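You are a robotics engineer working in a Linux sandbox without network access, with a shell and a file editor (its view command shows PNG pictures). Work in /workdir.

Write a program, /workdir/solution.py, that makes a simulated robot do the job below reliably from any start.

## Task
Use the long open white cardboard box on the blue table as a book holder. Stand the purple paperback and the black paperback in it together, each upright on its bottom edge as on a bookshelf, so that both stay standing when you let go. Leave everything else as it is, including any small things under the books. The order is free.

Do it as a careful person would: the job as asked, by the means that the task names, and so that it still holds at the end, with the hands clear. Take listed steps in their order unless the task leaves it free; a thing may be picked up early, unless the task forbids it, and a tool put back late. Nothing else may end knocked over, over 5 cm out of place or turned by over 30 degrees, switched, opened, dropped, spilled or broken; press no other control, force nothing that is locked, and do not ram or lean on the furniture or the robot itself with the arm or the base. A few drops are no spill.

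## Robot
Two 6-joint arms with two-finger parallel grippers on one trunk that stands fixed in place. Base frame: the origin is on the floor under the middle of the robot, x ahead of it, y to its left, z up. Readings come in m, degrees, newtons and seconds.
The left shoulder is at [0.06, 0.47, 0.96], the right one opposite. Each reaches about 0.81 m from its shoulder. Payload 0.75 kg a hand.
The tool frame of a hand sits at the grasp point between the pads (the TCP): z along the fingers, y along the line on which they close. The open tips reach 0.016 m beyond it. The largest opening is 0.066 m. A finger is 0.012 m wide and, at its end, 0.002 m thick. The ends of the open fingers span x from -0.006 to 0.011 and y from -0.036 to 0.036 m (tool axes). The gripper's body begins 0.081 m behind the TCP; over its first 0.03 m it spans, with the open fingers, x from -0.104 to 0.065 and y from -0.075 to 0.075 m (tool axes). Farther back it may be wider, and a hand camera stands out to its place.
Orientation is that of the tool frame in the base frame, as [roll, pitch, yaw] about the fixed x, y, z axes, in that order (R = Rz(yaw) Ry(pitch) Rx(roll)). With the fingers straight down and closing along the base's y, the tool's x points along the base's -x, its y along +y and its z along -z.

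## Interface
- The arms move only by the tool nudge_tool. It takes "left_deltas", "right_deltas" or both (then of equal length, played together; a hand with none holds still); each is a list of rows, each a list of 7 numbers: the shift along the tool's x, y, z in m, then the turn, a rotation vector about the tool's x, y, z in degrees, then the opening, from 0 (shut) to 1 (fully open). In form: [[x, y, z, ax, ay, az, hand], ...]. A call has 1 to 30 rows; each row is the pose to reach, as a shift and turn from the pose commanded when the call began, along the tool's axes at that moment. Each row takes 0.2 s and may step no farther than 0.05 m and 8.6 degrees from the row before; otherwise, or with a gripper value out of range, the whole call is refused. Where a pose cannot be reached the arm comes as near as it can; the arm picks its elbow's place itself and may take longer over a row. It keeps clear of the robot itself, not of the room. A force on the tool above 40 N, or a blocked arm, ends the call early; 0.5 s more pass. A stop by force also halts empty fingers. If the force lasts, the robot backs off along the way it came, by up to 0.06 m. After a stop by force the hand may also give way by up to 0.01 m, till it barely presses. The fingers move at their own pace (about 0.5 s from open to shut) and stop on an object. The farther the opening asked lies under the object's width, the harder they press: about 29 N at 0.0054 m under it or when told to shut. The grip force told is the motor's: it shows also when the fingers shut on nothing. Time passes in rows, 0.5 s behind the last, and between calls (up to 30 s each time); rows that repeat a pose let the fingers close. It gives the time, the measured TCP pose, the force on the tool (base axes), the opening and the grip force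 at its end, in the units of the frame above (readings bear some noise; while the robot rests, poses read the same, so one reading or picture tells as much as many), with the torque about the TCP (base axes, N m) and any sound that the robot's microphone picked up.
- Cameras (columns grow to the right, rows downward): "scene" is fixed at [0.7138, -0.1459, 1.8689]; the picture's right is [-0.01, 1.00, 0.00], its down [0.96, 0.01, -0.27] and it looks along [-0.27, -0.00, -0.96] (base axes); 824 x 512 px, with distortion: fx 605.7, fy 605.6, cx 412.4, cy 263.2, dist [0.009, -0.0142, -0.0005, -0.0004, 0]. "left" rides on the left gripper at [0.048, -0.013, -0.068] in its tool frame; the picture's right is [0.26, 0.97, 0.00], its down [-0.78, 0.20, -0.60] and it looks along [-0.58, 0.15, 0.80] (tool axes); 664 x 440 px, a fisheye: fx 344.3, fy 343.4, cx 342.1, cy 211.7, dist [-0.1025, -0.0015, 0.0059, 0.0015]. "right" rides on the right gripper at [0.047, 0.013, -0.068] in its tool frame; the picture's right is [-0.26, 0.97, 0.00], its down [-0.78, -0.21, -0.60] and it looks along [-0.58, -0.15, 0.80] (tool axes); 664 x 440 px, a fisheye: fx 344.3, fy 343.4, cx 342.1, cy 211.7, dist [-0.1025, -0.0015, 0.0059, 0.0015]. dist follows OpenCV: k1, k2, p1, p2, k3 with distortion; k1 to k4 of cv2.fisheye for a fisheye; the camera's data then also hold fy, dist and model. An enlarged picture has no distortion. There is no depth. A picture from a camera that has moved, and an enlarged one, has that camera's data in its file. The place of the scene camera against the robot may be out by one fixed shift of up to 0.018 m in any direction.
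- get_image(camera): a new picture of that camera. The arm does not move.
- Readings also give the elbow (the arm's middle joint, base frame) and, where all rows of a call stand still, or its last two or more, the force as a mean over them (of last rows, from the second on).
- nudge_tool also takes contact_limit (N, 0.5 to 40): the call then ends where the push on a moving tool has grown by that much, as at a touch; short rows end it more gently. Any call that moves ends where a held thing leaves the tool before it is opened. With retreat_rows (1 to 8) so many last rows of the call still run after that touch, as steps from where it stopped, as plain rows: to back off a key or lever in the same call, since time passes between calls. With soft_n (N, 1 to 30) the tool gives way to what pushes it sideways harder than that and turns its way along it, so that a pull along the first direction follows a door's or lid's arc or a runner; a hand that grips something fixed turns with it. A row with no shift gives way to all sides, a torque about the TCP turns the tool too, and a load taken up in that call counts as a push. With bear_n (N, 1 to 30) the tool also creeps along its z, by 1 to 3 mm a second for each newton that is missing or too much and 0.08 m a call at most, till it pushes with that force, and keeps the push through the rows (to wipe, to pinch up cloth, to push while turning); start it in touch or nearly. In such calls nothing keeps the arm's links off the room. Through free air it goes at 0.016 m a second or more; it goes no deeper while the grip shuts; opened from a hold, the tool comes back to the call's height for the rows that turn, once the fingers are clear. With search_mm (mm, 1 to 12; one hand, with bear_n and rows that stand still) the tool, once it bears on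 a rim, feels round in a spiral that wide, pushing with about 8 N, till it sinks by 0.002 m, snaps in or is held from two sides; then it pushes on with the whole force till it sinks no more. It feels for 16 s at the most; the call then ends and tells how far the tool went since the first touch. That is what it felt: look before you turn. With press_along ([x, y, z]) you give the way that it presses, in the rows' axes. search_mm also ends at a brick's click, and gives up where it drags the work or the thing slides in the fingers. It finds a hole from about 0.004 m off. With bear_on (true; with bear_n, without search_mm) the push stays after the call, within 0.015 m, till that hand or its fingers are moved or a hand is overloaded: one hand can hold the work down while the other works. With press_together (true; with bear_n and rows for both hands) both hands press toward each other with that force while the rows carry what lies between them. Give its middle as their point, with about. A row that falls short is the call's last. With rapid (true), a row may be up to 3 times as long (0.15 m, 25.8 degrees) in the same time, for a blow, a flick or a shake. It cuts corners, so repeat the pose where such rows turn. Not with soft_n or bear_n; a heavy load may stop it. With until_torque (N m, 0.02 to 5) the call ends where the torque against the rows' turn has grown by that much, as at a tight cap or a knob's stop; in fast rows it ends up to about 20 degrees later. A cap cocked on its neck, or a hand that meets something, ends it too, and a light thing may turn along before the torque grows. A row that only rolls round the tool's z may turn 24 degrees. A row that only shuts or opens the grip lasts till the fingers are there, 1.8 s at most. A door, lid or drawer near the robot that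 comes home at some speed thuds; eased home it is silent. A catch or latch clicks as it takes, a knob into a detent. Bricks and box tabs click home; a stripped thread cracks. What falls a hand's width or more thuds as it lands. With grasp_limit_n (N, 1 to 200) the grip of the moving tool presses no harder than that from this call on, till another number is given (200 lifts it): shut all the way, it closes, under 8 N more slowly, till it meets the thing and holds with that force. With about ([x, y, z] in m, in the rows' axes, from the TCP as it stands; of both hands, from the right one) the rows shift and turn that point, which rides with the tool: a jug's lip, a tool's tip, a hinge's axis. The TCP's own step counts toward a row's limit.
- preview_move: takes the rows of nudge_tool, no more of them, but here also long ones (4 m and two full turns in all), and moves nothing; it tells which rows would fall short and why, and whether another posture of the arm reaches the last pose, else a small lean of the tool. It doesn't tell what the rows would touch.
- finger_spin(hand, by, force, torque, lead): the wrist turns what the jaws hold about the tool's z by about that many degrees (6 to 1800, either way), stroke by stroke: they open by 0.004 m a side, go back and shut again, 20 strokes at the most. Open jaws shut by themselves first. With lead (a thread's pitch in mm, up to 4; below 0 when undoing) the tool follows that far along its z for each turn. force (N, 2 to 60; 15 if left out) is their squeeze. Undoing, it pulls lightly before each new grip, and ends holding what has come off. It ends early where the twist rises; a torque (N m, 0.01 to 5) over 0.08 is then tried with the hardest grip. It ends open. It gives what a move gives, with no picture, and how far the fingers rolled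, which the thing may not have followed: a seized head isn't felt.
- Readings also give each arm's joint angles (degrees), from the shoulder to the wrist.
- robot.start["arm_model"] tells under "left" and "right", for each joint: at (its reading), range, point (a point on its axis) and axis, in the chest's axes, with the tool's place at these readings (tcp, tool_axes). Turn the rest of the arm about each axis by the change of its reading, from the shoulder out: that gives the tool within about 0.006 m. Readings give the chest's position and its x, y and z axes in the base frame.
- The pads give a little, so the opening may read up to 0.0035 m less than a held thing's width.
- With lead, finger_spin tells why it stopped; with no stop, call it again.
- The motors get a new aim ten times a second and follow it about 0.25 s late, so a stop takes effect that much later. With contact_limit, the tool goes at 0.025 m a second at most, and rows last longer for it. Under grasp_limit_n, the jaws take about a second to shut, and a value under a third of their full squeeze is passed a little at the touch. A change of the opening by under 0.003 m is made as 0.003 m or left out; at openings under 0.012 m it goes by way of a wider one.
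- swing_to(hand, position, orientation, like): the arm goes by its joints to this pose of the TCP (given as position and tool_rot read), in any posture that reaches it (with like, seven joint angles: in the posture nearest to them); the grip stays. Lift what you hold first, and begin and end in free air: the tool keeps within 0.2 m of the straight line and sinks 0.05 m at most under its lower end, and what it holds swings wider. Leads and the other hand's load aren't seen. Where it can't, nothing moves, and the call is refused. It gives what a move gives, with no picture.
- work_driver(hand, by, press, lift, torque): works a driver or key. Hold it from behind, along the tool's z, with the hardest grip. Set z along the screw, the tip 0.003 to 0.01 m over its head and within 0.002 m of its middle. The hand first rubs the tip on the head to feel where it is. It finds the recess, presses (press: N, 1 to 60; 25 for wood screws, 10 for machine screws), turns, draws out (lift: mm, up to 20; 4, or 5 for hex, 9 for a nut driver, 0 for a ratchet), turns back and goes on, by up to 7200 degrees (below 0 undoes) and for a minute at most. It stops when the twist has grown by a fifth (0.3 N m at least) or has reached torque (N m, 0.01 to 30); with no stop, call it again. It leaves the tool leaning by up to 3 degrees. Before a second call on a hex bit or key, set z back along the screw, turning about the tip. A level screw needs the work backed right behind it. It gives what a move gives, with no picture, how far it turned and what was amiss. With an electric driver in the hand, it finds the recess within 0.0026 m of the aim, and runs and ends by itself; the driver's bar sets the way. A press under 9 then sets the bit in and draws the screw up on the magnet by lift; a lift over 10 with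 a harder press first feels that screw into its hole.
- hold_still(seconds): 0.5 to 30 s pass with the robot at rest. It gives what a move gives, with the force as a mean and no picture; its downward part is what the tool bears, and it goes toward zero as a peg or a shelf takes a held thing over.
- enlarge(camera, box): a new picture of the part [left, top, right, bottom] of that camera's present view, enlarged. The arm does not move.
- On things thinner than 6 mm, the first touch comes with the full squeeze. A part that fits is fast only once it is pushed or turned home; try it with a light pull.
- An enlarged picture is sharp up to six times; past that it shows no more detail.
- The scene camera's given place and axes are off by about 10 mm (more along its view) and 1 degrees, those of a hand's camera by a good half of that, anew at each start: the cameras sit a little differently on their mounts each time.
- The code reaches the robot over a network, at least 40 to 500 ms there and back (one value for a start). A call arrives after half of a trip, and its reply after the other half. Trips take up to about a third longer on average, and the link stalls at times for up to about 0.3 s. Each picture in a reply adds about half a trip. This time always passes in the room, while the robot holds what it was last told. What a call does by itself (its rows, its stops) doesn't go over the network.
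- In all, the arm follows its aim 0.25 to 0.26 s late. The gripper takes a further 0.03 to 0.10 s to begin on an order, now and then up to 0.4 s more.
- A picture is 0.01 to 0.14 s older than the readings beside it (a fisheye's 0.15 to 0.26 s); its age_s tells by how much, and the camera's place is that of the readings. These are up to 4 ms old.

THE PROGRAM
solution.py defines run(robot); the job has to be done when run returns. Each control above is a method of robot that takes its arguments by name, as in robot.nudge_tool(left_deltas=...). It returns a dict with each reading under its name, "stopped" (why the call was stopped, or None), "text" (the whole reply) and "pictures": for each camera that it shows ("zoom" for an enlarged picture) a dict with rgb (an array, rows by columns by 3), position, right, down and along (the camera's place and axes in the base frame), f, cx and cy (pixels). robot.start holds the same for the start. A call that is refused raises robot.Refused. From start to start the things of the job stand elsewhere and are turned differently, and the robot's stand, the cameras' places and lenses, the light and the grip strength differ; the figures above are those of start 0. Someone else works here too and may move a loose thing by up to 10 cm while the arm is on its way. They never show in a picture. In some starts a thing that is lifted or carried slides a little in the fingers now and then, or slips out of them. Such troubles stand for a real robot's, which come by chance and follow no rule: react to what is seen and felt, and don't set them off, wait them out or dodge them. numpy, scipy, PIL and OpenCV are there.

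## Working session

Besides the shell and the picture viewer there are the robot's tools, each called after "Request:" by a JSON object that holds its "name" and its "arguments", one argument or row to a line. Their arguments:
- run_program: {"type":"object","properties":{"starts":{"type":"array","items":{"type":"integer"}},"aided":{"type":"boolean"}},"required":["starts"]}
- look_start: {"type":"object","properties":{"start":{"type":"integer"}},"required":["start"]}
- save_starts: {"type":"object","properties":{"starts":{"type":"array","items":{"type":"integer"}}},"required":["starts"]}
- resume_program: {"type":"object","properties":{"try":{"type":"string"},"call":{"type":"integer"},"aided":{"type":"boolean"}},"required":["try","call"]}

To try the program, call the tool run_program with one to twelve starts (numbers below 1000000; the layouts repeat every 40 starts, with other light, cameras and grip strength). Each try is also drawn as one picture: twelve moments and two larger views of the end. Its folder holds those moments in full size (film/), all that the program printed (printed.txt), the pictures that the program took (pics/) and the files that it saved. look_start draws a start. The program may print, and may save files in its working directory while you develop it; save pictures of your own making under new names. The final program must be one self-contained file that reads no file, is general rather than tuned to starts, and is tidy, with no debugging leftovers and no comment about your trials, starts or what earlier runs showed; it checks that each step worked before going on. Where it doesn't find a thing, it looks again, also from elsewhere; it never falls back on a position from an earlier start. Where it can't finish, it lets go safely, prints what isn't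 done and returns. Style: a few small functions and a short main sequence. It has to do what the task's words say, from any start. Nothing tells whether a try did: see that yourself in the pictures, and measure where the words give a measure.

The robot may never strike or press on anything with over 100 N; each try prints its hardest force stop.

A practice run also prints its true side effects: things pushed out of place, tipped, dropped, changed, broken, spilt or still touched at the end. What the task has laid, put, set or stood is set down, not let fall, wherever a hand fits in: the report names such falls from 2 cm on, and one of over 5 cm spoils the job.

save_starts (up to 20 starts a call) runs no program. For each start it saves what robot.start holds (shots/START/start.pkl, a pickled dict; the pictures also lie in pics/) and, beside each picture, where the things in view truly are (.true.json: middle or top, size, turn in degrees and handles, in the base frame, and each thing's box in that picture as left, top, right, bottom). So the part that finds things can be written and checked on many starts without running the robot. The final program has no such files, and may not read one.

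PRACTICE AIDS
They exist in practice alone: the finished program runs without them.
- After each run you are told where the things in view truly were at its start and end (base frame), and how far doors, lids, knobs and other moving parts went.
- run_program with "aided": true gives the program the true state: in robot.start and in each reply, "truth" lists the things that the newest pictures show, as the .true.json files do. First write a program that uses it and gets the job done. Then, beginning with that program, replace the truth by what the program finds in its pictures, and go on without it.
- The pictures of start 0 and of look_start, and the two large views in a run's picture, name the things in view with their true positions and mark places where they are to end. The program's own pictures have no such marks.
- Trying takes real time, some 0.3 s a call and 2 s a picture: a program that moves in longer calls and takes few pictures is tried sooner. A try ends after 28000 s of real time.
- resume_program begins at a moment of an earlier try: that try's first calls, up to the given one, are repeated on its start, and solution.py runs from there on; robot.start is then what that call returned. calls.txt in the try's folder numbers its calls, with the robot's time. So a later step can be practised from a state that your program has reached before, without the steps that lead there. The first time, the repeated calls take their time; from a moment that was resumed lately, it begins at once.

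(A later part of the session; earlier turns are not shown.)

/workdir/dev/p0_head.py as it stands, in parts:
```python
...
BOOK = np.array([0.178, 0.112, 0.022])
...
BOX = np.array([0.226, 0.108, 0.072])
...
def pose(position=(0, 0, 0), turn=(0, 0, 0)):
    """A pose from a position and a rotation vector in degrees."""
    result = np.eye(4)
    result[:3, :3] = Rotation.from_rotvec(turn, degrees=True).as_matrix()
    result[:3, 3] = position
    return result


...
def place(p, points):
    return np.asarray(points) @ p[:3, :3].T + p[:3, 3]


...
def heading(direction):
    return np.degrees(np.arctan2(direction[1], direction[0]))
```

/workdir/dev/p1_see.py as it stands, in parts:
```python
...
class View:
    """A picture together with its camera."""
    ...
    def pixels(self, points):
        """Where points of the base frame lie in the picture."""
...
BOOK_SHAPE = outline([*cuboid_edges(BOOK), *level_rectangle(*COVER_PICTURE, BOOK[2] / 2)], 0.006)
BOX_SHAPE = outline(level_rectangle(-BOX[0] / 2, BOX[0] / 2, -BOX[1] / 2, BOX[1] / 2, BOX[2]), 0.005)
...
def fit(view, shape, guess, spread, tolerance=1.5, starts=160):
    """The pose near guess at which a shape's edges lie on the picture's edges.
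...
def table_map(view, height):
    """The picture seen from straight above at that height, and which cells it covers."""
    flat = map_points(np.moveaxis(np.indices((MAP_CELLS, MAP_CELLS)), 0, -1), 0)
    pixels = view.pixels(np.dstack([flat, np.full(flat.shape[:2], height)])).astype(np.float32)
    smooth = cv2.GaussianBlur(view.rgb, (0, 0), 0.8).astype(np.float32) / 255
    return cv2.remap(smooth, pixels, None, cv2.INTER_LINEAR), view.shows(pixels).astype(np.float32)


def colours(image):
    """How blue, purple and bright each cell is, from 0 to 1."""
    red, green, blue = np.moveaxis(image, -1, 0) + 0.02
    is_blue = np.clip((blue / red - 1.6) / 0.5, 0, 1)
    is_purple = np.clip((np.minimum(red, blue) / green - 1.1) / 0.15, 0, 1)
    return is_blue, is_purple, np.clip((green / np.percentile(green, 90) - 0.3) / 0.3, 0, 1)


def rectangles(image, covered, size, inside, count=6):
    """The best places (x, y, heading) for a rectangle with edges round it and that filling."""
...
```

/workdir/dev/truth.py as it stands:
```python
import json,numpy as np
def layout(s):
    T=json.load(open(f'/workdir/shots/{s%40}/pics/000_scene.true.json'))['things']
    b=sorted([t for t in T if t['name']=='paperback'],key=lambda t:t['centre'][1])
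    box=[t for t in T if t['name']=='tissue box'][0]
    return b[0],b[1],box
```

```bash
cd /workdir/dev; cat > t_cam.py <<'EOF'
exec(open('p0_head.py').read()+open('p1_see.py').read())
from truth import *; import pickle,time
np.set_printoptions(suppress=True,linewidth=200)
for s in range(40):
    d=pickle.load(open(f'../shots/{s}/start.pkl','rb'));v=View(d['pictures']['scene']);T=layout(s);t0=time.time()
    im,cov=table_map(v,0.80);bl,pu,br=colours(im)
    P=rectangles(im,cov,BOOK,(1-bl)*0.4+pu)[0];B=rectangles(im,cov,BOX,(1-bl)*(1-pu)*(0.5+0.5*br))[0]
    K=[f for f in rectangles(im,cov,BOOK,(1-bl)*(1-pu),12) if np.hypot(f[1]-B[1],f[2]-B[2])>0.1][0]
    out=[]
    for t,f,sh,z in((T[0],P,BOOK_SHAPE,0.799),(T[1],K,BOOK_SHAPE,0.799),(T[2],B,BOX_SHAPE,0.72)):
        p,sc=fit(v,sh,pose((f[1],f[2],z),(0,0,f[3])),[0.005,0.005,0.015,1.5,1.5,3],tolerance=1.0,starts=60)
        e=(p[:3,3]-[*t['centre'][:2],z])*1000
        out.append('%.2f e%s n%s a%5.1f'%(sc,np.round(e).astype(int),np.round(np.degrees(p[:2,2]),1),heading(p[:,0]) if t is not T[2] else (heading(p[:,0])-t['yaw']+90)%180-90))
    print('%2d'%s,' | '.join(out),'%.1fs'%(time.time()-t0))
EOF
python3 t_cam.py
```

```text
 0 0.74 e[-1 12  1] n[ 0.2 -0.1] a -8.3 | 0.53 e[ 6 11  1] n[0.3 0.7] a -5.2 | 0.34 e[14 10  3] n[ 0.3 -0.1] a  2.3 2.2s
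 1 0.69 e[ 3 12 -2] n[ 0.3 -0.1] a -7.3 | 0.53 e[ 0 10 -1] n[-0.   0.5] a -4.4 | 0.52 e[14 -2 17] n[-0.4 -0.3] a -0.5 2.3s
 2 0.73 e[-16  -7   5] n[-0.1  0.1] a -7.9 | 0.59 e[-13  -6   2] n[0.  0.7] a -4.9 | 0.42 e[-18 -13   7] n[-0.2  0.2] a -3.5 2.3s
 3 0.70 e[-41  19  -6] n[0.5 0.5] a -6.6 | 0.69 e[-54  17  -2] n[ 0.4 -0. ] a -3.0 | 0.71 e[-60  -7  -7] n[-0.1 -0.2] a  1.6 2.3s
 4 0.69 e[-10   5   3] n[-0.  -0.3] a -8.2 | 0.73 e[-4  5  6] n[-0.1  0.1] a -5.0 | 0.77 e[-6  4  7] n[ 0.1 -0. ] a -0.7 2.5s
 5 0.72 e[ 14 -16  -9] n[-0.2 -0.2] a -8.1 | 0.43 e[ 21 -25  -3] n[-0.4  1. ] a -5.1 | 0.39 e[ 28 -36   4] n[ 0.5 -0.2] a -2.4 2.4s
 6 0.82 e[-14  -2   2] n[ 0.  -0.1] a -8.0 | 0.55 e[-10   2   7] n[0.3 0.4] a -5.2 | 0.77 e[-10  -1  14] n[-0.1  0.4] a -0.1 2.4s
 7 0.83 e[ 9 22 -9] n[-0.2 -0.5] a -7.2 | 0.66 e[ 7 21 -1] n[ 0.3 -0.4] a -3.8 | 0.49 e[14 36 12] n[-0.2  0.1] a  2.4 2.4s
 8 0.82 e[-13   0  -3] n[-0.5 -0.7] a -7.1 | 0.79 e[-16  -2  -2] n[-0.1 -0. ] a -3.6 | 0.68 e[-8  9  6] n[-0.4 -0.2] a  0.9 2.4s
 9 0.78 e[13  1 -4] n[-0.   0.2] a -8.1 | 0.44 e[-197   31    0] n[0.4 0.2] a  0.2 | 0.44 e[24 14  8] n[-0.2 -0.3] a -0.2 2.5s
10 0.72 e[-27  -7  -8] n[-0.   0.1] a -7.5 | 0.67 e[-30  -9  -3] n[0.2 0.6] a -4.9 | 0.59 e[-41 -24 -11] n[-0.1  0.3] a  0.5 2.5s
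11 0.78 e[-15  -8  -7] n[-0.   0.1] a -8.0 | 0.77 e[-10  -6  -2] n[-0.1  0. ] a -4.8 | 0.53 e[-13   5   2] n[ 0.  -0.7] a  1.0 2.5s
12 0.81 e[36  5 -2] n[-0.3 -0.2] a -7.0 | 0.70 e[29  7  7] n[ 0.  -0.3] a -3.2 | 0.59 e[34  5  5] n[-0.4  0.4] a -0.7 2.4s
13 0.67 e[ -4 -17 -22] n[-0.2 -0. ] a -8.2 | 0.44 e[  1 -31 -11] n[-0.2  1.5] a -4.3 | 0.67 e[  7 -30   0] n[-0.3 -0. ] a  0.3 2.4s
14 0.73 e[13  4  3] n[ 0.2 -0. ] a -7.0 | 0.55 e[8 6 2] n[0.4 0.5] a -3.6 | 0.52 e[12 -3 -4] n[ 0.4 -0.2] a  1.0 2.4s
15 0.77 e[ 2 -5 -8] n[-0.1 -0. ] a -7.7 | 0.58 e[ 6 -9 -1] n[0.3 0.7] a -4.3 | 0.47 e[  8 -10   2] n[-0.3  0.2] a  2.1 2.3s
16 0.76 e[12  0  5] n[ 0.1 -0. ] a -7.4 | 0.52 e[ 7  4 -2] n[0.7 0.3] a -3.7 | 0.46 e[ 25 -15  -2] n[-0.2  0.5] a  0.2 2.3s
17 0.69 e[-1 -7 -6] n[-0.3 -1.5] a -8.0 | 0.83 e[ 4 -3  3] n[ 0.1 -0.1] a -4.9 | 0.72 e[ 0 12  6] n[ 0.7 -0.2] a -0.9 2.3s
18 0.67 e[23  1 -9] n[ 0.1 -0. ] a -7.9 | 0.65 e[20 -2 -1] n[-0.2 -0.1] a -4.2 | 0.57 e[8 7 5] n[-0.5 -0.2] a -1.3 2.3s
19 0.83 e[ 10 -14  -7] n[-0.1  0.1] a -6.6 | 0.62 e[  2 -17  -8] n[0.1 0.8] a -2.9 | 0.50 e[ 12 -31  -7] n[0.1 0.7] a  0.8 2.2s
20 0.74 e[-25  -9  -9] n[ 0.4 -0.5] a -7.7 | 0.51 e[-22 -12  -6] n[-0.3 -0.1] a -4.6 | 0.33 e[-7 -7  7] n[-0.4 -0.9] a  0.7 2.3s
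21 0.70 e[-21 -14 -14] n[-0. -0.] a -7.9 | 0.45 e[-17 -21  -9] n[-0.  1.] a -4.3 | 0.55 e[-10 -26  -1] n[-0.3  0.3] a -1.7 2.3s
22 0.76 e[24 -4 -3] n[ 0.1 -0.1] a -7.3 | 0.53 e[18 -4 -6] n[0.5 0.4] a -3.2 | 0.45 e[ 26 -14  -3] n[-0.5 -0.1] a  0.9 2.4s
23 0.68 e[ 7 -3 -4] n[ 0.3 -0.1] a -8.2 | 0.51 e[12 -6 -4] n[-0.2  0.9] a -5.2 | 0.47 e[ 29 -18  -3] n[0.  0.2] a  0.0 2.3s
24 0.75 e[-3 11 15] n[ 0.4 -0.2] a -8.3 | 0.56 e[-3 23 -2] n[ 1.  -0.2] a -3.6 | 0.54 e[-1 12 17] n[-0.3  0.4] a  0.2 2.3s
25 0.81 e[-1 -7 -7] n[-0.1 -0.5] a -8.6 | 0.51 e[ 7 -8 -2] n[-0.2 -0.4] a -5.3 | 0.65 e[16 -4  2] n[0.3 0.1] a -1.1 2.4s
26 0.75 e[ -7 -22  -3] n[0.1 0. ] a -8.2 | 0.53 e[ -2 -27  -4] n[0.2 0.8] a -4.6 | 0.54 e[ -4 -29   0] n[-0.3  1. ] a -0.0 2.4s
27 0.68 e[  6 -34   5] n[0.2 0.6] a -9.2 | 0.67 e[ 17 -37  -1] n[-0.2  0.4] a -5.9 | 0.46 e[  7 -54  17] n[ 0.1 -0.1] a -1.7 2.4s
28 0.77 e[ 5  1 -1] n[ 0.  -0.6] a -7.3 | 0.50 e[1 5 1] n[0.9 0.5] a -3.4 | 0.34 e[7 4 0] n[ 0.  -0.2] a -2.1 2.4s
29 0.77 e[-16   9  -1] n[-0.1 -0.1] a -6.7 | 0.63 e[-25  10  -2] n[0.3 0.1] a -2.7 | 0.62 e[-12   5   5] n[-0.1  1.2] a  1.1 2.4s
30 0.65 e[-10  15  -7] n[ 0.  -0.5] a -8.4 | 0.52 e[-1  8 -8] n[ 0.1 -0.2] a -5.4 | 0.45 e[ -4  14 -12] n[ 0.1 -0.3] a -3.8 2.5s
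31 0.77 e[-3  9  5] n[-0.   0.1] a -8.7 | 0.62 e[ 7 10  2] n[0.2 0.6] a -5.5 | 0.50 e[8 0 7] n[-0.2 -0. ] a -2.6 2.4s
32 0.70 e[13  0  5] n[ 0.  -0.2] a -7.2 | 0.63 e[7 5 2] n[0.2 0.2] a -3.3 | 0.55 e[ 13 -16   6] n[ 0.  -0.4] a  1.6 2.4s
33 0.72 e[-10  -8   8] n[ 0.3 -0.1] a -6.9 | 0.46 e[-19  -4   1] n[0.6 0.1] a -2.7 | 0.63 e[  0 -16  14] n[-0.1  0.5] a  0.8 2.5s
34 0.79 e[ 2 19 -7] n[-0.4 -0.7] a -8.4 | 0.58 e[ 8 18 -1] n[-0.1 -0.4] a -5.0 | 0.49 e[11 19  9] n[-0.  -0.3] a -0.9 2.5s
35 0.79 e[  3 -16   1] n[0.  0.1] a -7.7 | 0.46 e[  3 -13  -3] n[0.6 0.3] a -3.1 | 0.64 e[14 -7 22] n[-0.4 -0.2] a -0.3 2.4s
36 0.74 e[ 20   5 -17] n[-0.1  0. ] a -7.3 | 0.48 e[20 -9 -8] n[-0.1  1.5] a -4.1 | 0.46 e[23 -8 -2] n[ 0. -0.] a  0.5 2.4s
37 0.82 e[  3 -13 -10] n[-0.2  0.1] a -7.7 | 0.57 e[  2 -18  -9] n[0. 1.] a -4.2 | 0.58 e[  8 -30  18] n[ 0.3 -0.2] a  0.8 2.5s
38 0.72 e[  9 -14   4] n[-0.3  0.3] a -7.6 | 0.63 e[  5 -11   9] n[-0.2 -0.1] a -4.3 | 0.70 e[ 10 -11  12] n[-0.6  0.2] a  0.3 2.6s
39 0.75 e[ -5  18 -10] n[-0.1 -0.1] a -7.7 | 0.66 e[-9 15  1] n[0.4 0.3] a -3.9 | 0.56 e[-4 13  3] n[-0.4  0.5] a  0.4 2.6s
```

```bash
cd /workdir/dev; cat > p2_level.py <<'EOF'
def rays_of(view, pixels):
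    """Unit rays, in the base frame, through pixels of a picture without fisheye."""
    data = view.data
    matrix = np.array([[data["f"], 0, data["cx"]], [0, data.get("fy", data["f"]), data["cy"]], [0, 0, 1]])
    flat = cv2.undistortPoints(pixels.reshape(-1, 1, 2).astype(float), matrix, data.get("dist"))[:, 0]
    rays = np.column_stack([flat, np.ones(len(flat))]) @ view.camera[:3, :3].T
    return rays / np.linalg.norm(rays, axis=1, keepdims=True)


def levelling(view):
    """The small turn of a camera that makes the room's straight lines run level and square."""
    grey = cv2.cvtColor(view.rgb, cv2.COLOR_RGB2GRAY)
    lines = cv2.createLineSegmentDetector(cv2.LSD_REFINE_STD, 1.0, 0.6, 1.0).detect(grey)[0].reshape(-1, 2, 2)
    lengths = np.linalg.norm(lines[:, 0] - lines[:, 1], axis=1)
    lines, lengths = lines[lengths > 25], lengths[lengths > 25]
    planes = np.cross(rays_of(view, lines[:, 0]), rays_of(view, lines[:, 1]))
    planes /= np.linalg.norm(planes, axis=1, keepdims=True)
    doubts = 0.05 + 10 / lengths
    turn = np.zeros(3)
    for slack in (3, 2, 1.5, 1, 0.7, 0.5, 0.3, 0.2, 0.1, 0, 0, 0):
        turned = planes @ pose(turn=turn)[:3, :3].T
        axes = np.eye(3)[np.abs(turned[:, :2]).argmin(1)]
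        errors, slopes = np.degrees((turned * axes).sum(1)), np.cross(turned, axes)
        weighted = slopes.T * (1 + (errors / (2 * doubts + slack)) ** 2) ** -2 / doubts ** 2
        turn -= np.linalg.solve(weighted @ slopes + np.eye(3), weighted @ errors + turn)
    return pose(turn=turn)[:3, :3]


EOF
cat > t_lev.py <<'EOF'
exec(open('p0_head.py').read()+open('p1_see.py').read()+open('p2_level.py').read())
from truth import *; import pickle,time
np.set_printoptions(suppress=True,linewidth=200)
for s in range(40):
    d=pickle.load(open(f'../shots/{s}/start.pkl','rb'));v=View(d['pictures']['scene']);T=layout(s);t0=time.time()
    L=levelling(v);v.camera[:3,:3]=L@v.camera[:3,:3]
    out=[];E=[]
    for t,a in((T[0],-7.7),(T[1],-4.3)):
        p,sc=fit(v,BOOK_SHAPE,pose(t['centre'],(0,0,a)),[0.012,0.012,0.015,0.5,0.5,1],tolerance=1.0,starts=100)
        e=(p[:3,3]-t['centre'])*1000;E.append(e)
        out.append('%.2f e%s a%5.1f'%(sc,np.round(e).astype(int),heading(p[:,0])))
    print('%2d'%s,np.round(Rotation.from_matrix(L).as_rotvec(degrees=True),1),' | '.join(out))
EOF
python3 t_lev.py
```

```text
 0 [-0.1 -0.7  0.8] 0.74 e[12  8 -2] a -7.6 | 0.52 e[11  9 -4] a -4.3
 1 [-0.1 -0.1 -0.3] 0.70 e[ 5 12 -4] a -7.5 | 0.52 e[ 5 10 -4] a -4.4
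 2 [ 0.7 -0.1  0.4] 0.75 e[-15   6   6] a -7.6 | 0.59 e[-15   7   7] a -4.3
 3 [-0.4 -1.1 -1.5] 0.70 e[-14   6  -5] a -7.8 | 0.71 e[-14   4  -3] a -4.2
 4 [-0.4 -0.3  0.7] 0.70 e[-2  0  5] a -7.6 | 0.74 e[-1  0  6] a -4.2
 5 [0.4 0.8 0.4] 0.73 e[ -2 -10  -8] a -7.7 | 0.54 e[ -2  -9 -13] a -4.4
 6 [-0.3 -0.3  0.4] 0.84 e[-7 -6  8] a -7.7 | 0.54 e[-6 -3  6] a -4.6
 7 [-0.6 -0.  -0.3] 0.83 e[ 8 14 -7] a -7.6 | 0.65 e[ 8 13 -4] a -4.3
 8 [-0.2  0.3 -0.4] 0.82 e[-22  -4  -3] a -7.6 | 0.79 e[-21  -4  -2] a -4.2
 9 [0.3 0.6 0. ] 0.82 e[5 9 2] a -7.7 | 0.73 e[ 6 10  5] a -4.3
10 [ 0.4 -0.6 -0.1] 0.72 e[-18  -2  -8] a -7.5 | 0.68 e[-20  -2  -2] a -4.5
11 [0.1 0.1 0.4] 0.79 e[-12  -5  -2] a -7.6 | 0.75 e[-12  -5  -3] a -4.3
12 [-0.4  1.1 -0.9] 0.84 e[14  0  3] a -7.7 | 0.71 e[15  1  7] a -4.3
13 [1.  0.6 0.5] 0.67 e[-14  -1 -21] a -7.6 | 0.59 e[-13  -5 -20] a -4.3
14 [-0.2 -0.  -0.5] 0.73 e[13  2  2] a -7.6 | 0.54 e[12  5 -2] a -4.3
15 [-0.5  0.5  0.3] 0.77 e[ -8 -15  -6] a -7.5 | 0.56 e[ -7 -16 -11] a -4.3
16 [-0.6  0.3 -0.2] 0.76 e[  7 -10   7] a -7.6 | 0.49 e[ 5 -7 -3] a -4.4
17 [-0.1 -0.5  0.6] 0.65 e[12 -6  0] a -7.5 | 0.82 e[12 -4  3] a -4.2
18 [-0.2  0.3 -0.1] 0.67 e[14 -1 -1] a -7.7 | 0.65 e[13 -8  1] a -4.4
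19 [ 0.4  0.5 -0.9] 0.83 e[ 0 -6 -6] a -7.6 | 0.63 e[ 0 -7 -9] a -4.2
20 [ 0.3 -0.6  0.1] 0.73 e[-15  -4 -12] a -7.6 | 0.51 e[-15  -6 -11] a -4.3
21 [ 0.4 -0.5  0.4] 0.70 e[-12  -7 -15] a -7.6 | 0.54 e[-13  -9 -21] a -4.2
22 [-0.5  0.1 -0.5] 0.78 e[ 20 -11  -5] a -7.6 | 0.52 e[ 18  -9 -14] a -4.3
23 [0.3 0.2 0.5] 0.68 e[ 4  0 -5] a -7.6 | 0.53 e[ 3  1 -8] a -4.5
24 [0.3 0.1 0.3] 0.75 e[-5 14 17] a -7.8 | 0.59 e[-5 17 16] a -4.3
25 [-0.   0.5  0.8] 0.80 e[-4 -9 -4] a -7.7 | 0.45 e[-5 -9 -7] a -4.4
26 [ 0.5 -1.   0.5] 0.76 e[ 10 -13  -7] a -7.6 | 0.59 e[ 10 -11 -13] a -4.2
27 [ 1.1 -0.3  1.3] 0.68 e[ 9 -7  8] a -7.9 | 0.65 e[ 9 -6  7] a -4.5
28 [-0.8  0.5 -0.4] 0.78 e[-3 -9  5] a -7.6 | 0.45 e[-5 -6 -1] a -4.4
29 [-0.4  0.2 -1. ] 0.77 e[-18   3  -3] a -7.8 | 0.63 e[-18   2  -3] a -4.3
30 [ 0.1 -0.4  1. ] 0.67 e[  3  17 -14] a -7.5 | 0.52 e[ 2 11 -5] a -4.3
31 [ 0.2 -0.1  1.1] 0.77 e[-1 12  5] a -7.6 | 0.61 e[-1 12  6] a -4.4
32 [-0.2  0.4 -0.8] 0.70 e[ 7 -4  4] a -7.9 | 0.65 e[ 7 -1  4] a -4.3
33 [-0.8 -0.2 -0.7] 0.74 e[ -5 -23  11] a -7.7 | 0.43 e[ -9 -19  -6] a -4.1
34 [-0.7  1.2  0.6] 0.80 e[-13   6  -2] a -7.6 | 0.59 e[-13   6   1] a -4.4
35 [ 0.7  0.5 -0.2] 0.80 e[-4 -3  3] a -7.6 | 0.52 e[-4 -3  2] a -4.4
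36 [ 0.6  0.9 -0. ] 0.74 e[  6  14 -18] a -7.5 | 0.59 e[  6   9 -17] a -4.3
37 [ 0.4 -0.3 -0.2] 0.81 e[  8  -6 -11] a -7.8 | 0.59 e[  9  -8 -14] a -4.4
38 [ 0.5  0.5 -0.5] 0.79 e[-4 -3 10] a -7.8 | 0.68 e[-3 -4 12] a -4.5
39 [-1.8 -0.6 -0.4] 0.74 e[  6 -15  -6] a -7.8 | 0.59 e[  6 -18 -12] a -4.4
```

```bash
cd /workdir/dev; cat > t_box.py <<'EOF'
exec(open('p0_head.py').read()+open('p1_see.py').read()+open('p2_level.py').read())
from truth import *; import pickle,time
np.set_printoptions(suppress=True,linewidth=200)
st=0.0005;u,w=np.meshgrid(np.arange(-0.14,0.14,st),np.arange(-0.08,0.08,st))
acc={z:[] for z in(0.72,0.784,0.792)};cams={}
for s in range(40):
    d=pickle.load(open(f'../shots/{s}/start.pkl','rb'));v=View(d['pictures']['scene']);T=layout(s)
    v.camera[:3,:3]=levelling(v)@v.camera[:3,:3]
    p,sc=fit(v,BOOK_SHAPE,pose(T[0]['centre'],(0,0,-7.7)),[0.012,0.012,0.015,0.5,0.5,1],tolerance=1.0,starts=100)
    q,sc=fit(v,BOOK_SHAPE,pose(T[1]['centre'],(0,0,-4.3)),[0.012,0.012,0.015,0.5,0.5,1],tolerance=1.0,starts=100)
    v.camera[:3,3]-=(p[:3,3]-T[0]['centre'])*0.7+0.3*(q[:3,3]-T[1]['centre']);cams[s]=v.camera
    B=pose((*T[2]['centre'][:2],0),(0,0,T[2]['yaw']))
    for z in acc:
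        px=v.pixels(place(B,np.dstack([u,w,0*u+z]))).astype(np.float32)
        im=cv2.remap(v.rgb,px,None,cv2.INTER_CUBIC).astype(np.float32)
        g=np.sqrt(sum((cv2.Sobel(np.sqrt(im),cv2.CV_32F,*dd)**2).sum(2) for dd in((1,0),(0,1))))
        acc[z].append(np.dstack([im,np.minimum(g,8)*30]))
pickle.dump(cams,open('cams.pkl','wb'))
rows=[]
for z in acc:
    m=np.mean(acc[z],0);a=np.hstack([m[...,2::-1],np.dstack([m[...,3]]*3)]).clip(0,255).astype(np.uint8).copy();rows.append(a)
    g=m[...,3];pv=g[:,130:430].mean(1);pu=g[90:230].mean(0)
    print(z,'v',(np.argmax(pv[:160])*st-0.08),(np.argmax(pv[160:])*st),'u',np.argmax(pu[:280])*st-0.14,np.argmax(pu[280:])*st)
cv2.imwrite('../view/a.png',np.vstack(rows))
EOF
python3 t_box.py
```

```text
0.72 v -0.058 0.059500000000000004 u -0.11600000000000002 0.1155
0.784 v -0.0545 0.053 u -0.11550000000000002 0.1115
0.792 v -0.0545 0.053 u -0.11450000000000002 0.111
```

View /workdir/view/a.png

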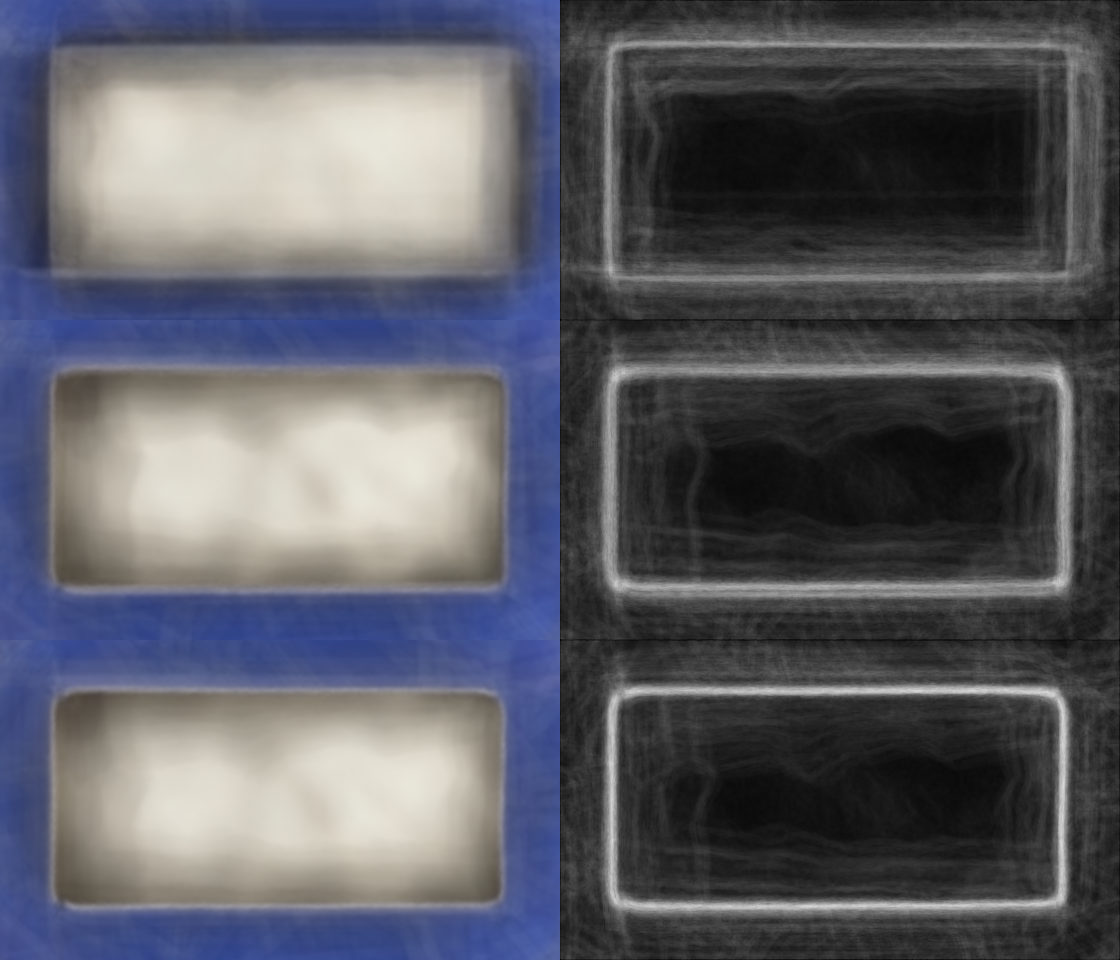

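```bash
cd /workdir; ls; ls dev runs; wc -l dev/*.py; cat dev/p0_head.py dev/p1_see.py dev/p2_level.py
```

```text
dev
pics
runs
shots
solution.py
start0
view
dev:
cam.py
cams.pkl
exp1.py
exp2.py
exp3.py
kin.py
mont.py
mot.py
ov.py
p0_head.py
p1_see.py
p2_level.py
reach0.py
rect.py
t_box.py
t_cam.py
t_lev.py
t_rect.py
truth.py

runs:
003_start0
004_start0
005_start0
006_start0
007_start0
   34 dev/cam.py
   30 dev/exp1.py
   22 dev/exp2.py
   15 dev/exp3.py
   38 dev/kin.py
   14 dev/mont.py
   65 dev/mot.py
    9 dev/ov.py
   64 dev/p0_head.py
  218 dev/p1_see.py
   28 dev/p2_level.py
   23 dev/reach0.py
   17 dev/rect.py
   24 dev/t_box.py
   14 dev/t_cam.py
   12 dev/t_lev.py
   12 dev/t_rect.py
    6 dev/truth.py
  645 total
"""Stand the purple and the black paperback upright in the open white box.

Poses are 4x4 matrices in the base frame. A book's frame has x toward its bottom
edge, y toward its fore-edge and z out of its front cover. The box's frame lies on
the table under its middle, with x along its length.
"""
import itertools
import warnings

import cv2
import numpy as np
from scipy.ndimage import map_coordinates
from scipy.spatial import cKDTree
from scipy.spatial.transform import Rotation

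TABLE = 0.72
BOOK = np.array([0.178, 0.112, 0.022])
COVER_PICTURE = (-0.0155, 0.0584, -0.039, 0.0506)
BOX = np.array([0.226, 0.108, 0.072])
UP = np.array([0.0, 0.0, 1.0])


# ---------------------------------------------------------------- geometry

def pose(position=(0, 0, 0), turn=(0, 0, 0)):
    """A pose from a position and a rotation vector in degrees."""
    result = np.eye(4)
    result[:3, :3] = Rotation.from_rotvec(turn, degrees=True).as_matrix()
    result[:3, 3] = position
    return result


def frame(position, z, x):
    """A pose with the given z axis and an x axis as near to x as it can be."""
    z = np.asarray(z, float) / np.linalg.norm(z)
    y = np.cross(z, x)
    y /= np.linalg.norm(y)
    result = pose(position)
    result[:3, :3] = np.column_stack([np.cross(y, z), y, z])
    return result


def inv(p):
    return np.linalg.inv(p)


def place(p, points):
    return np.asarray(points) @ p[:3, :3].T + p[:3, 3]


def turn_of(p):
    return Rotation.from_matrix(p[:3, :3]).as_rotvec(degrees=True)


def apart(a, b):
    """Distance (m) and angle (degrees) between two poses."""
    step = inv(a) @ b
    return np.linalg.norm(step[:3, 3]), np.linalg.norm(turn_of(step))


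def heading(direction):
    return np.degrees(np.arctan2(direction[1], direction[0]))


# ---------------------------------------------------------------- pictures

class View:
    """A picture together with its camera."""

    def __init__(self, picture):
        self.data = picture
        self.rgb = picture["rgb"]
        self.camera = frame(picture["position"], picture["along"], picture["right"])
        self.hidden = np.zeros(self.rgb.shape[:2], np.uint8)
        self._edges = None

    def pixels(self, points):
        """Where points of the base frame lie in the picture."""
        x, y, z = np.moveaxis(place(inv(self.camera), points), -1, 0)
        k = self.data.get("dist")
        if self.data.get("model") == "fisheye":
            radius = np.hypot(x, y) + 1e-9
            angle = np.minimum(np.arctan2(radius, z), 1.4)
            scale = angle * np.polyval([k[3], k[2], k[1], k[0], 1], angle ** 2) / radius
        else:
            scale = 1 / np.maximum(z, 1e-3)
            if k is not None:
                r2 = np.minimum((x * x + y * y) * scale ** 2, 1.5)
                scale = scale * np.polyval([k[4], k[1], k[0], 1], r2)
        f = self.data["f"]
        return np.stack([f * x * scale + self.data["cx"],
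                         self.data.get("fy", f) * y * scale + self.data["cy"]], -1)

    def shows(self, pixels):
        """Which pixels lie inside the picture and are not hidden by the robot."""
        height, width = self.hidden.shape
        column = np.clip(pixels[..., 0], 0, width - 1).astype(int)
        row = np.clip(pixels[..., 1], 0, height - 1).astype(int)
        inside = (column > 2) & (column < width - 3) & (row > 2) & (row < height - 3)
        return inside & (self.hidden[row, column] == 0)

    def hide(self, corners):
        """Mark the outline of a convex part of the robot as hiding what is behind it."""
        first, second = np.triu_indices(len(corners), 1)
        points = np.linspace(corners[first], corners[second], 7).reshape(-1, 3)
        points = points[place(inv(self.camera), points)[:, 2] > 0.004]
        if len(points) > 2:
            outline = cv2.convexHull(np.clip(self.pixels(points), -3000, 3000).astype(np.int32))
            cv2.fillConvexPoly(self.hidden, outline, 1)

    def edges(self):
        """Points on straight edges, their unit normals and a search tree over both."""
        if self._edges is None:
            points, normals = edge_points(self.rgb)
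            free = self.shows(points)
            points, normals = points[free], normals[free]
            self._edges = points, normals, cKDTree(edge_key(points, normals))
        return self._edges


def edge_key(points, normals):
    """Coordinates in which edge points are near if both place and direction agree."""
    nx, ny = normals[..., 0], normals[..., 1]
    return np.stack([points[..., 0], points[..., 1], 30 * (nx * nx - ny * ny), 60 * nx * ny], -1)


def edge_points(rgb):
    image = cv2.GaussianBlur((rgb.astype(np.float32) / 255 + 0.02) ** 0.6, (0, 0), 1.1)
    gx, gy = (cv2.Sobel(image, cv2.CV_32F, *d, scale=0.125) for d in ((1, 0), (0, 1)))
    strength = np.sqrt((gx * gx + gy * gy).sum(2))
    xx, yy, xy = (cv2.GaussianBlur((a * b).sum(2), (0, 0), 2.5) for a, b in ((gx, gx), (gy, gy), (gx, gy)))
    straightness = np.hypot(xx - yy, 2 * xy) / (xx + yy + 1e-12)
    row, column = np.nonzero((strength > max(0.008, 2.5 * np.median(strength))) & (straightness > 0.8))
    angle = 0.5 * np.arctan2(2 * xy, xx - yy)[row, column]
    points, normals = np.column_stack([column, row]), np.column_stack([np.cos(angle), np.sin(angle)])
    before, here, after = (map_coordinates(strength, (points + s * normals).T[::-1], order=1, mode="nearest")
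                           for s in (-1, 0, 1))
    peak = (here > before) & (here >= after)
    offset = 0.5 * (before - after)[peak] / (before + after - 2 * here)[peak]
    return points[peak] + offset[:, None] * normals[peak], normals[peak]


# ---------------------------------------------------------------- shapes and their fit

def outline(segments, spacing):
    """Sample (start, end, normal, normal) edges: points, directions and both faces' normals."""
    rows = []
    for start, end, *normals in np.array(segments, float):
        length = np.linalg.norm(end - start)
        count = max(4, int(length / spacing))
        for share in np.linspace(0.002 / length, 1 - 0.002 / length, 2 * count + 1)[1::2]:
            rows.append([start + share * (end - start), (end - start) / length, *normals])
    return np.array(rows).transpose(1, 0, 2)


def cuboid_edges(size):
    for along in range(3):
        a, b, c = np.roll(np.eye(3), -along, axis=0)
        for first, second in itertools.product((b, -b), (c, -c)):
            yield (first + second - a) * size / 2, (first + second + a) * size / 2, first, second


def level_rectangle(x0, x1, y0, y1, z):
    corners = [(x0, y0, z), (x1, y0, z), (x1, y1, z), (x0, y1, z)]
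    return [(corners[i - 1], corners[i], UP, UP) for i in range(4)]


BOOK_SHAPE = outline([*cuboid_edges(BOOK), *level_rectangle(*COVER_PICTURE, BOOK[2] / 2)], 0.006)
BOX_SHAPE = outline(level_rectangle(-BOX[0] / 2, BOX[0] / 2, -BOX[1] / 2, BOX[1] / 2, BOX[2]), 0.005)


def moved(guess, steps):
    """Poses reached from guess by steps (shift in m, turn in degrees) in its own axes."""
    result = np.tile(np.eye(4), (len(steps), 1, 1))
    result[:, :3, :3] = Rotation.from_rotvec(steps[:, 3:], degrees=True).as_matrix()
    result[:, :3, 3] = steps[:, :3]
    return guess @ result


def match(view, shape, poses, reach):
    """Pair a shape's visible edge points, for many poses, with the picture's edges.

    Gives each point's offset from its partner (pixels), its slope with the pose,
    whether it should be seen, and whether it has a partner within reach.
    """
    points, directions, first, second = shape
    turns, shifts = poses[:, :3, :3].transpose(0, 2, 1), poses[:, None, :3, 3]
    world = points @ turns + shifts
    pixels = view.pixels(world)
    slopes = np.stack([view.pixels(world + 1e-4 * turns[:, None, i]) - pixels for i in range(3)], -1) * 1e4
    tangents = np.einsum("hnij,nj->hni", slopes, directions)
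    normals = tangents[..., ::-1] * (1, -1) / (np.linalg.norm(tangents, axis=-1, keepdims=True) + 1e-9)
    rays = (view.camera[:3, 3] - world) @ poses[:, :3, :3]
    facing = np.maximum((rays * first).sum(-1), (rays * second).sum(-1)) / np.linalg.norm(rays, axis=-1)
    seen = (facing > 0.02) & view.shows(pixels)
    edge, edge_normal, tree = view.edges()
    partner = np.full(seen.shape, len(edge))
    partner[seen] = tree.query(edge_key(pixels[seen], normals[seen]), distance_upper_bound=reach + 3)[1]
    paired = partner < len(edge)
    offsets = ((np.vstack([edge, (0, 0)])[partner] - pixels) * normals).sum(-1)
    by_shift = np.einsum("hni,hnij->hnj", normals, slopes)
    return offsets, np.concatenate([by_shift, np.radians(np.cross(points, by_shift))], -1), seen, paired


def fit(view, shape, guess, spread, tolerance=1.5, starts=160):
    """The pose near guess at which a shape's edges lie on the picture's edges.

    spread is the guess's doubt along and about its own axes (m, degrees). Many
    starts are refined and thinned out; gives the best and the share of edges found.
    """
    spread = np.asarray(spread, float)
    steps = np.random.default_rng(0).normal(size=(starts, 6)) * spread
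    steps[0] = 0
    for reach, keep in ((24, 1), (16, 1), (12, 0.6), (8, 1), (6, 0.5), (4, 1), (3, 0.4), (2, 1), (2, 1), (2, 0)):
        reach = max(reach, 1.5 * tolerance)
        offsets, slopes, seen, paired = match(view, shape, moved(guess, steps), reach)
        weights = paired * np.exp(-(offsets / reach) ** 2) / (4 * reach ** 2)
        weighted = slopes.transpose(0, 2, 1) * weights[:, None]
        normal = weighted @ slopes + np.diag(spread ** -2)
        pull = (weighted @ offsets[..., None])[..., 0] - steps / spread ** 2
        hits = (paired * np.exp(-0.5 * (offsets / max(tolerance, reach / 2)) ** 2)).sum(1)
        share = hits / (seen.sum(1) + 10)
        merit = share - 0.004 * ((steps / spread) ** 2).sum(1)
        best = np.argsort(-merit)[:max(1, int(keep * len(steps)))]
        steps = (steps + np.linalg.solve(normal, pull[..., None])[..., 0])[best]
    return moved(guess, steps)[0], share[best[0]]


# ---------------------------------------------------------------- finding things on the table

MAP_STEP, MAP_CELLS, MAP_MIDDLE = 0.003, 400, np.array([0.55, 0.0])


def map_points(cells, angle):
    """Base x, y of cells (row, column) of a map of the table turned by angle."""
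    turn = pose(turn=(0, 0, angle))[:2, :2]
    return MAP_MIDDLE + (np.asarray(cells) - (MAP_CELLS - 1) / 2) * MAP_STEP @ turn.T


def table_map(view, height):
    """The picture seen from straight above at that height, and which cells it covers."""
    flat = map_points(np.moveaxis(np.indices((MAP_CELLS, MAP_CELLS)), 0, -1), 0)
    pixels = view.pixels(np.dstack([flat, np.full(flat.shape[:2], height)])).astype(np.float32)
    smooth = cv2.GaussianBlur(view.rgb, (0, 0), 0.8).astype(np.float32) / 255
    return cv2.remap(smooth, pixels, None, cv2.INTER_LINEAR), view.shows(pixels).astype(np.float32)


def colours(image):
    """How blue, purple and bright each cell is, from 0 to 1."""
    red, green, blue = np.moveaxis(image, -1, 0) + 0.02
    is_blue = np.clip((blue / red - 1.6) / 0.5, 0, 1)
    is_purple = np.clip((np.minimum(red, blue) / green - 1.1) / 0.15, 0, 1)
    return is_blue, is_purple, np.clip((green / np.percentile(green, 90) - 0.3) / 0.3, 0, 1)


def rectangles(image, covered, size, inside, count=6):
    """The best places (x, y, heading) for a rectangle with edges round it and that filling."""
    length, width = (np.asarray(size[:2]) / MAP_STEP / 2).round().astype(int)
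    layers = np.dstack([(image + 0.02) ** 0.6, covered, inside, colours(image)[0]])
    merits, angles = np.full(covered.shape, -9.0, np.float32), np.zeros(covered.shape)
    for angle in range(-90, 90, 3):
        turning = cv2.getRotationMatrix2D([(MAP_CELLS - 1) / 2] * 2, angle, 1)
        turned = cv2.warpAffine(layers, turning, covered.shape)
        known, filling, is_blue = np.moveaxis(turned[..., 3:], -1, 0)
        merit = cv2.blur(np.where(known > 0.99, filling, 0.3), (2 * width - 5, 2 * length - 5))
        for axis, offset, window in ((0, length, (2 * width, 1)), (1, width, (1, 2 * length))):
            step = np.linalg.norm(np.gradient(turned[..., :3], axis=axis), axis=2)
            step = cv2.dilate(np.minimum(step / 0.06, 1), np.ones((3, 3)))
            step, beside = (cv2.blur(np.where(known > 0.99, a, 0.3), window) for a in (step, is_blue))
            for sign in (1, -1):
                merit += 0.25 * np.roll(step, sign * offset, axis) + 0.1 * np.roll(beside, sign * (offset + 9), axis)
        merit = cv2.warpAffine(merit, turning, covered.shape, flags=cv2.INTER_LINEAR | cv2.WARP_INVERSE_MAP)
        angles[merit > merits] = angle
        merits = np.maximum(merit, merits)
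    found = []
    for _ in range(count):
        cell = np.unravel_index(merits.argmax(), merits.shape)
        found.append((merits[cell], *map_points(cell, 0), -angles[cell]))
        cv2.circle(merits, (int(cell[1]), int(cell[0])), 14, -9, -1)
    return found


def rays_of(view, pixels):
    """Unit rays, in the base frame, through pixels of a picture without fisheye."""
    data = view.data
    matrix = np.array([[data["f"], 0, data["cx"]], [0, data.get("fy", data["f"]), data["cy"]], [0, 0, 1]])
    flat = cv2.undistortPoints(pixels.reshape(-1, 1, 2).astype(float), matrix, data.get("dist"))[:, 0]
    rays = np.column_stack([flat, np.ones(len(flat))]) @ view.camera[:3, :3].T
    return rays / np.linalg.norm(rays, axis=1, keepdims=True)


def levelling(view):
    """The small turn of a camera that makes the room's straight lines run level and square."""
    grey = cv2.cvtColor(view.rgb, cv2.COLOR_RGB2GRAY)
    lines = cv2.createLineSegmentDetector(cv2.LSD_REFINE_STD, 1.0, 0.6, 1.0).detect(grey)[0].reshape(-1, 2, 2)
    lengths = np.linalg.norm(lines[:, 0] - lines[:, 1], axis=1)
    lines, lengths = lines[lengths > 25], lengths[lengths > 25]
    planes = np.cross(rays_of(view, lines[:, 0]), rays_of(view, lines[:, 1]))
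    planes /= np.linalg.norm(planes, axis=1, keepdims=True)
    doubts = 0.05 + 10 / lengths
    turn = np.zeros(3)
    for slack in (3, 2, 1.5, 1, 0.7, 0.5, 0.3, 0.2, 0.1, 0, 0, 0):
        turned = planes @ pose(turn=turn)[:3, :3].T
        axes = np.eye(3)[np.abs(turned[:, :2]).argmin(1)]
        errors, slopes = np.degrees((turned * axes).sum(1)), np.cross(turned, axes)
        weighted = slopes.T * (1 + (errors / (2 * doubts + slack)) ** 2) ** -2 / doubts ** 2
        turn -= np.linalg.solve(weighted @ slopes + np.eye(3), weighted @ errors + turn)
    return pose(turn=turn)[:3, :3]
```

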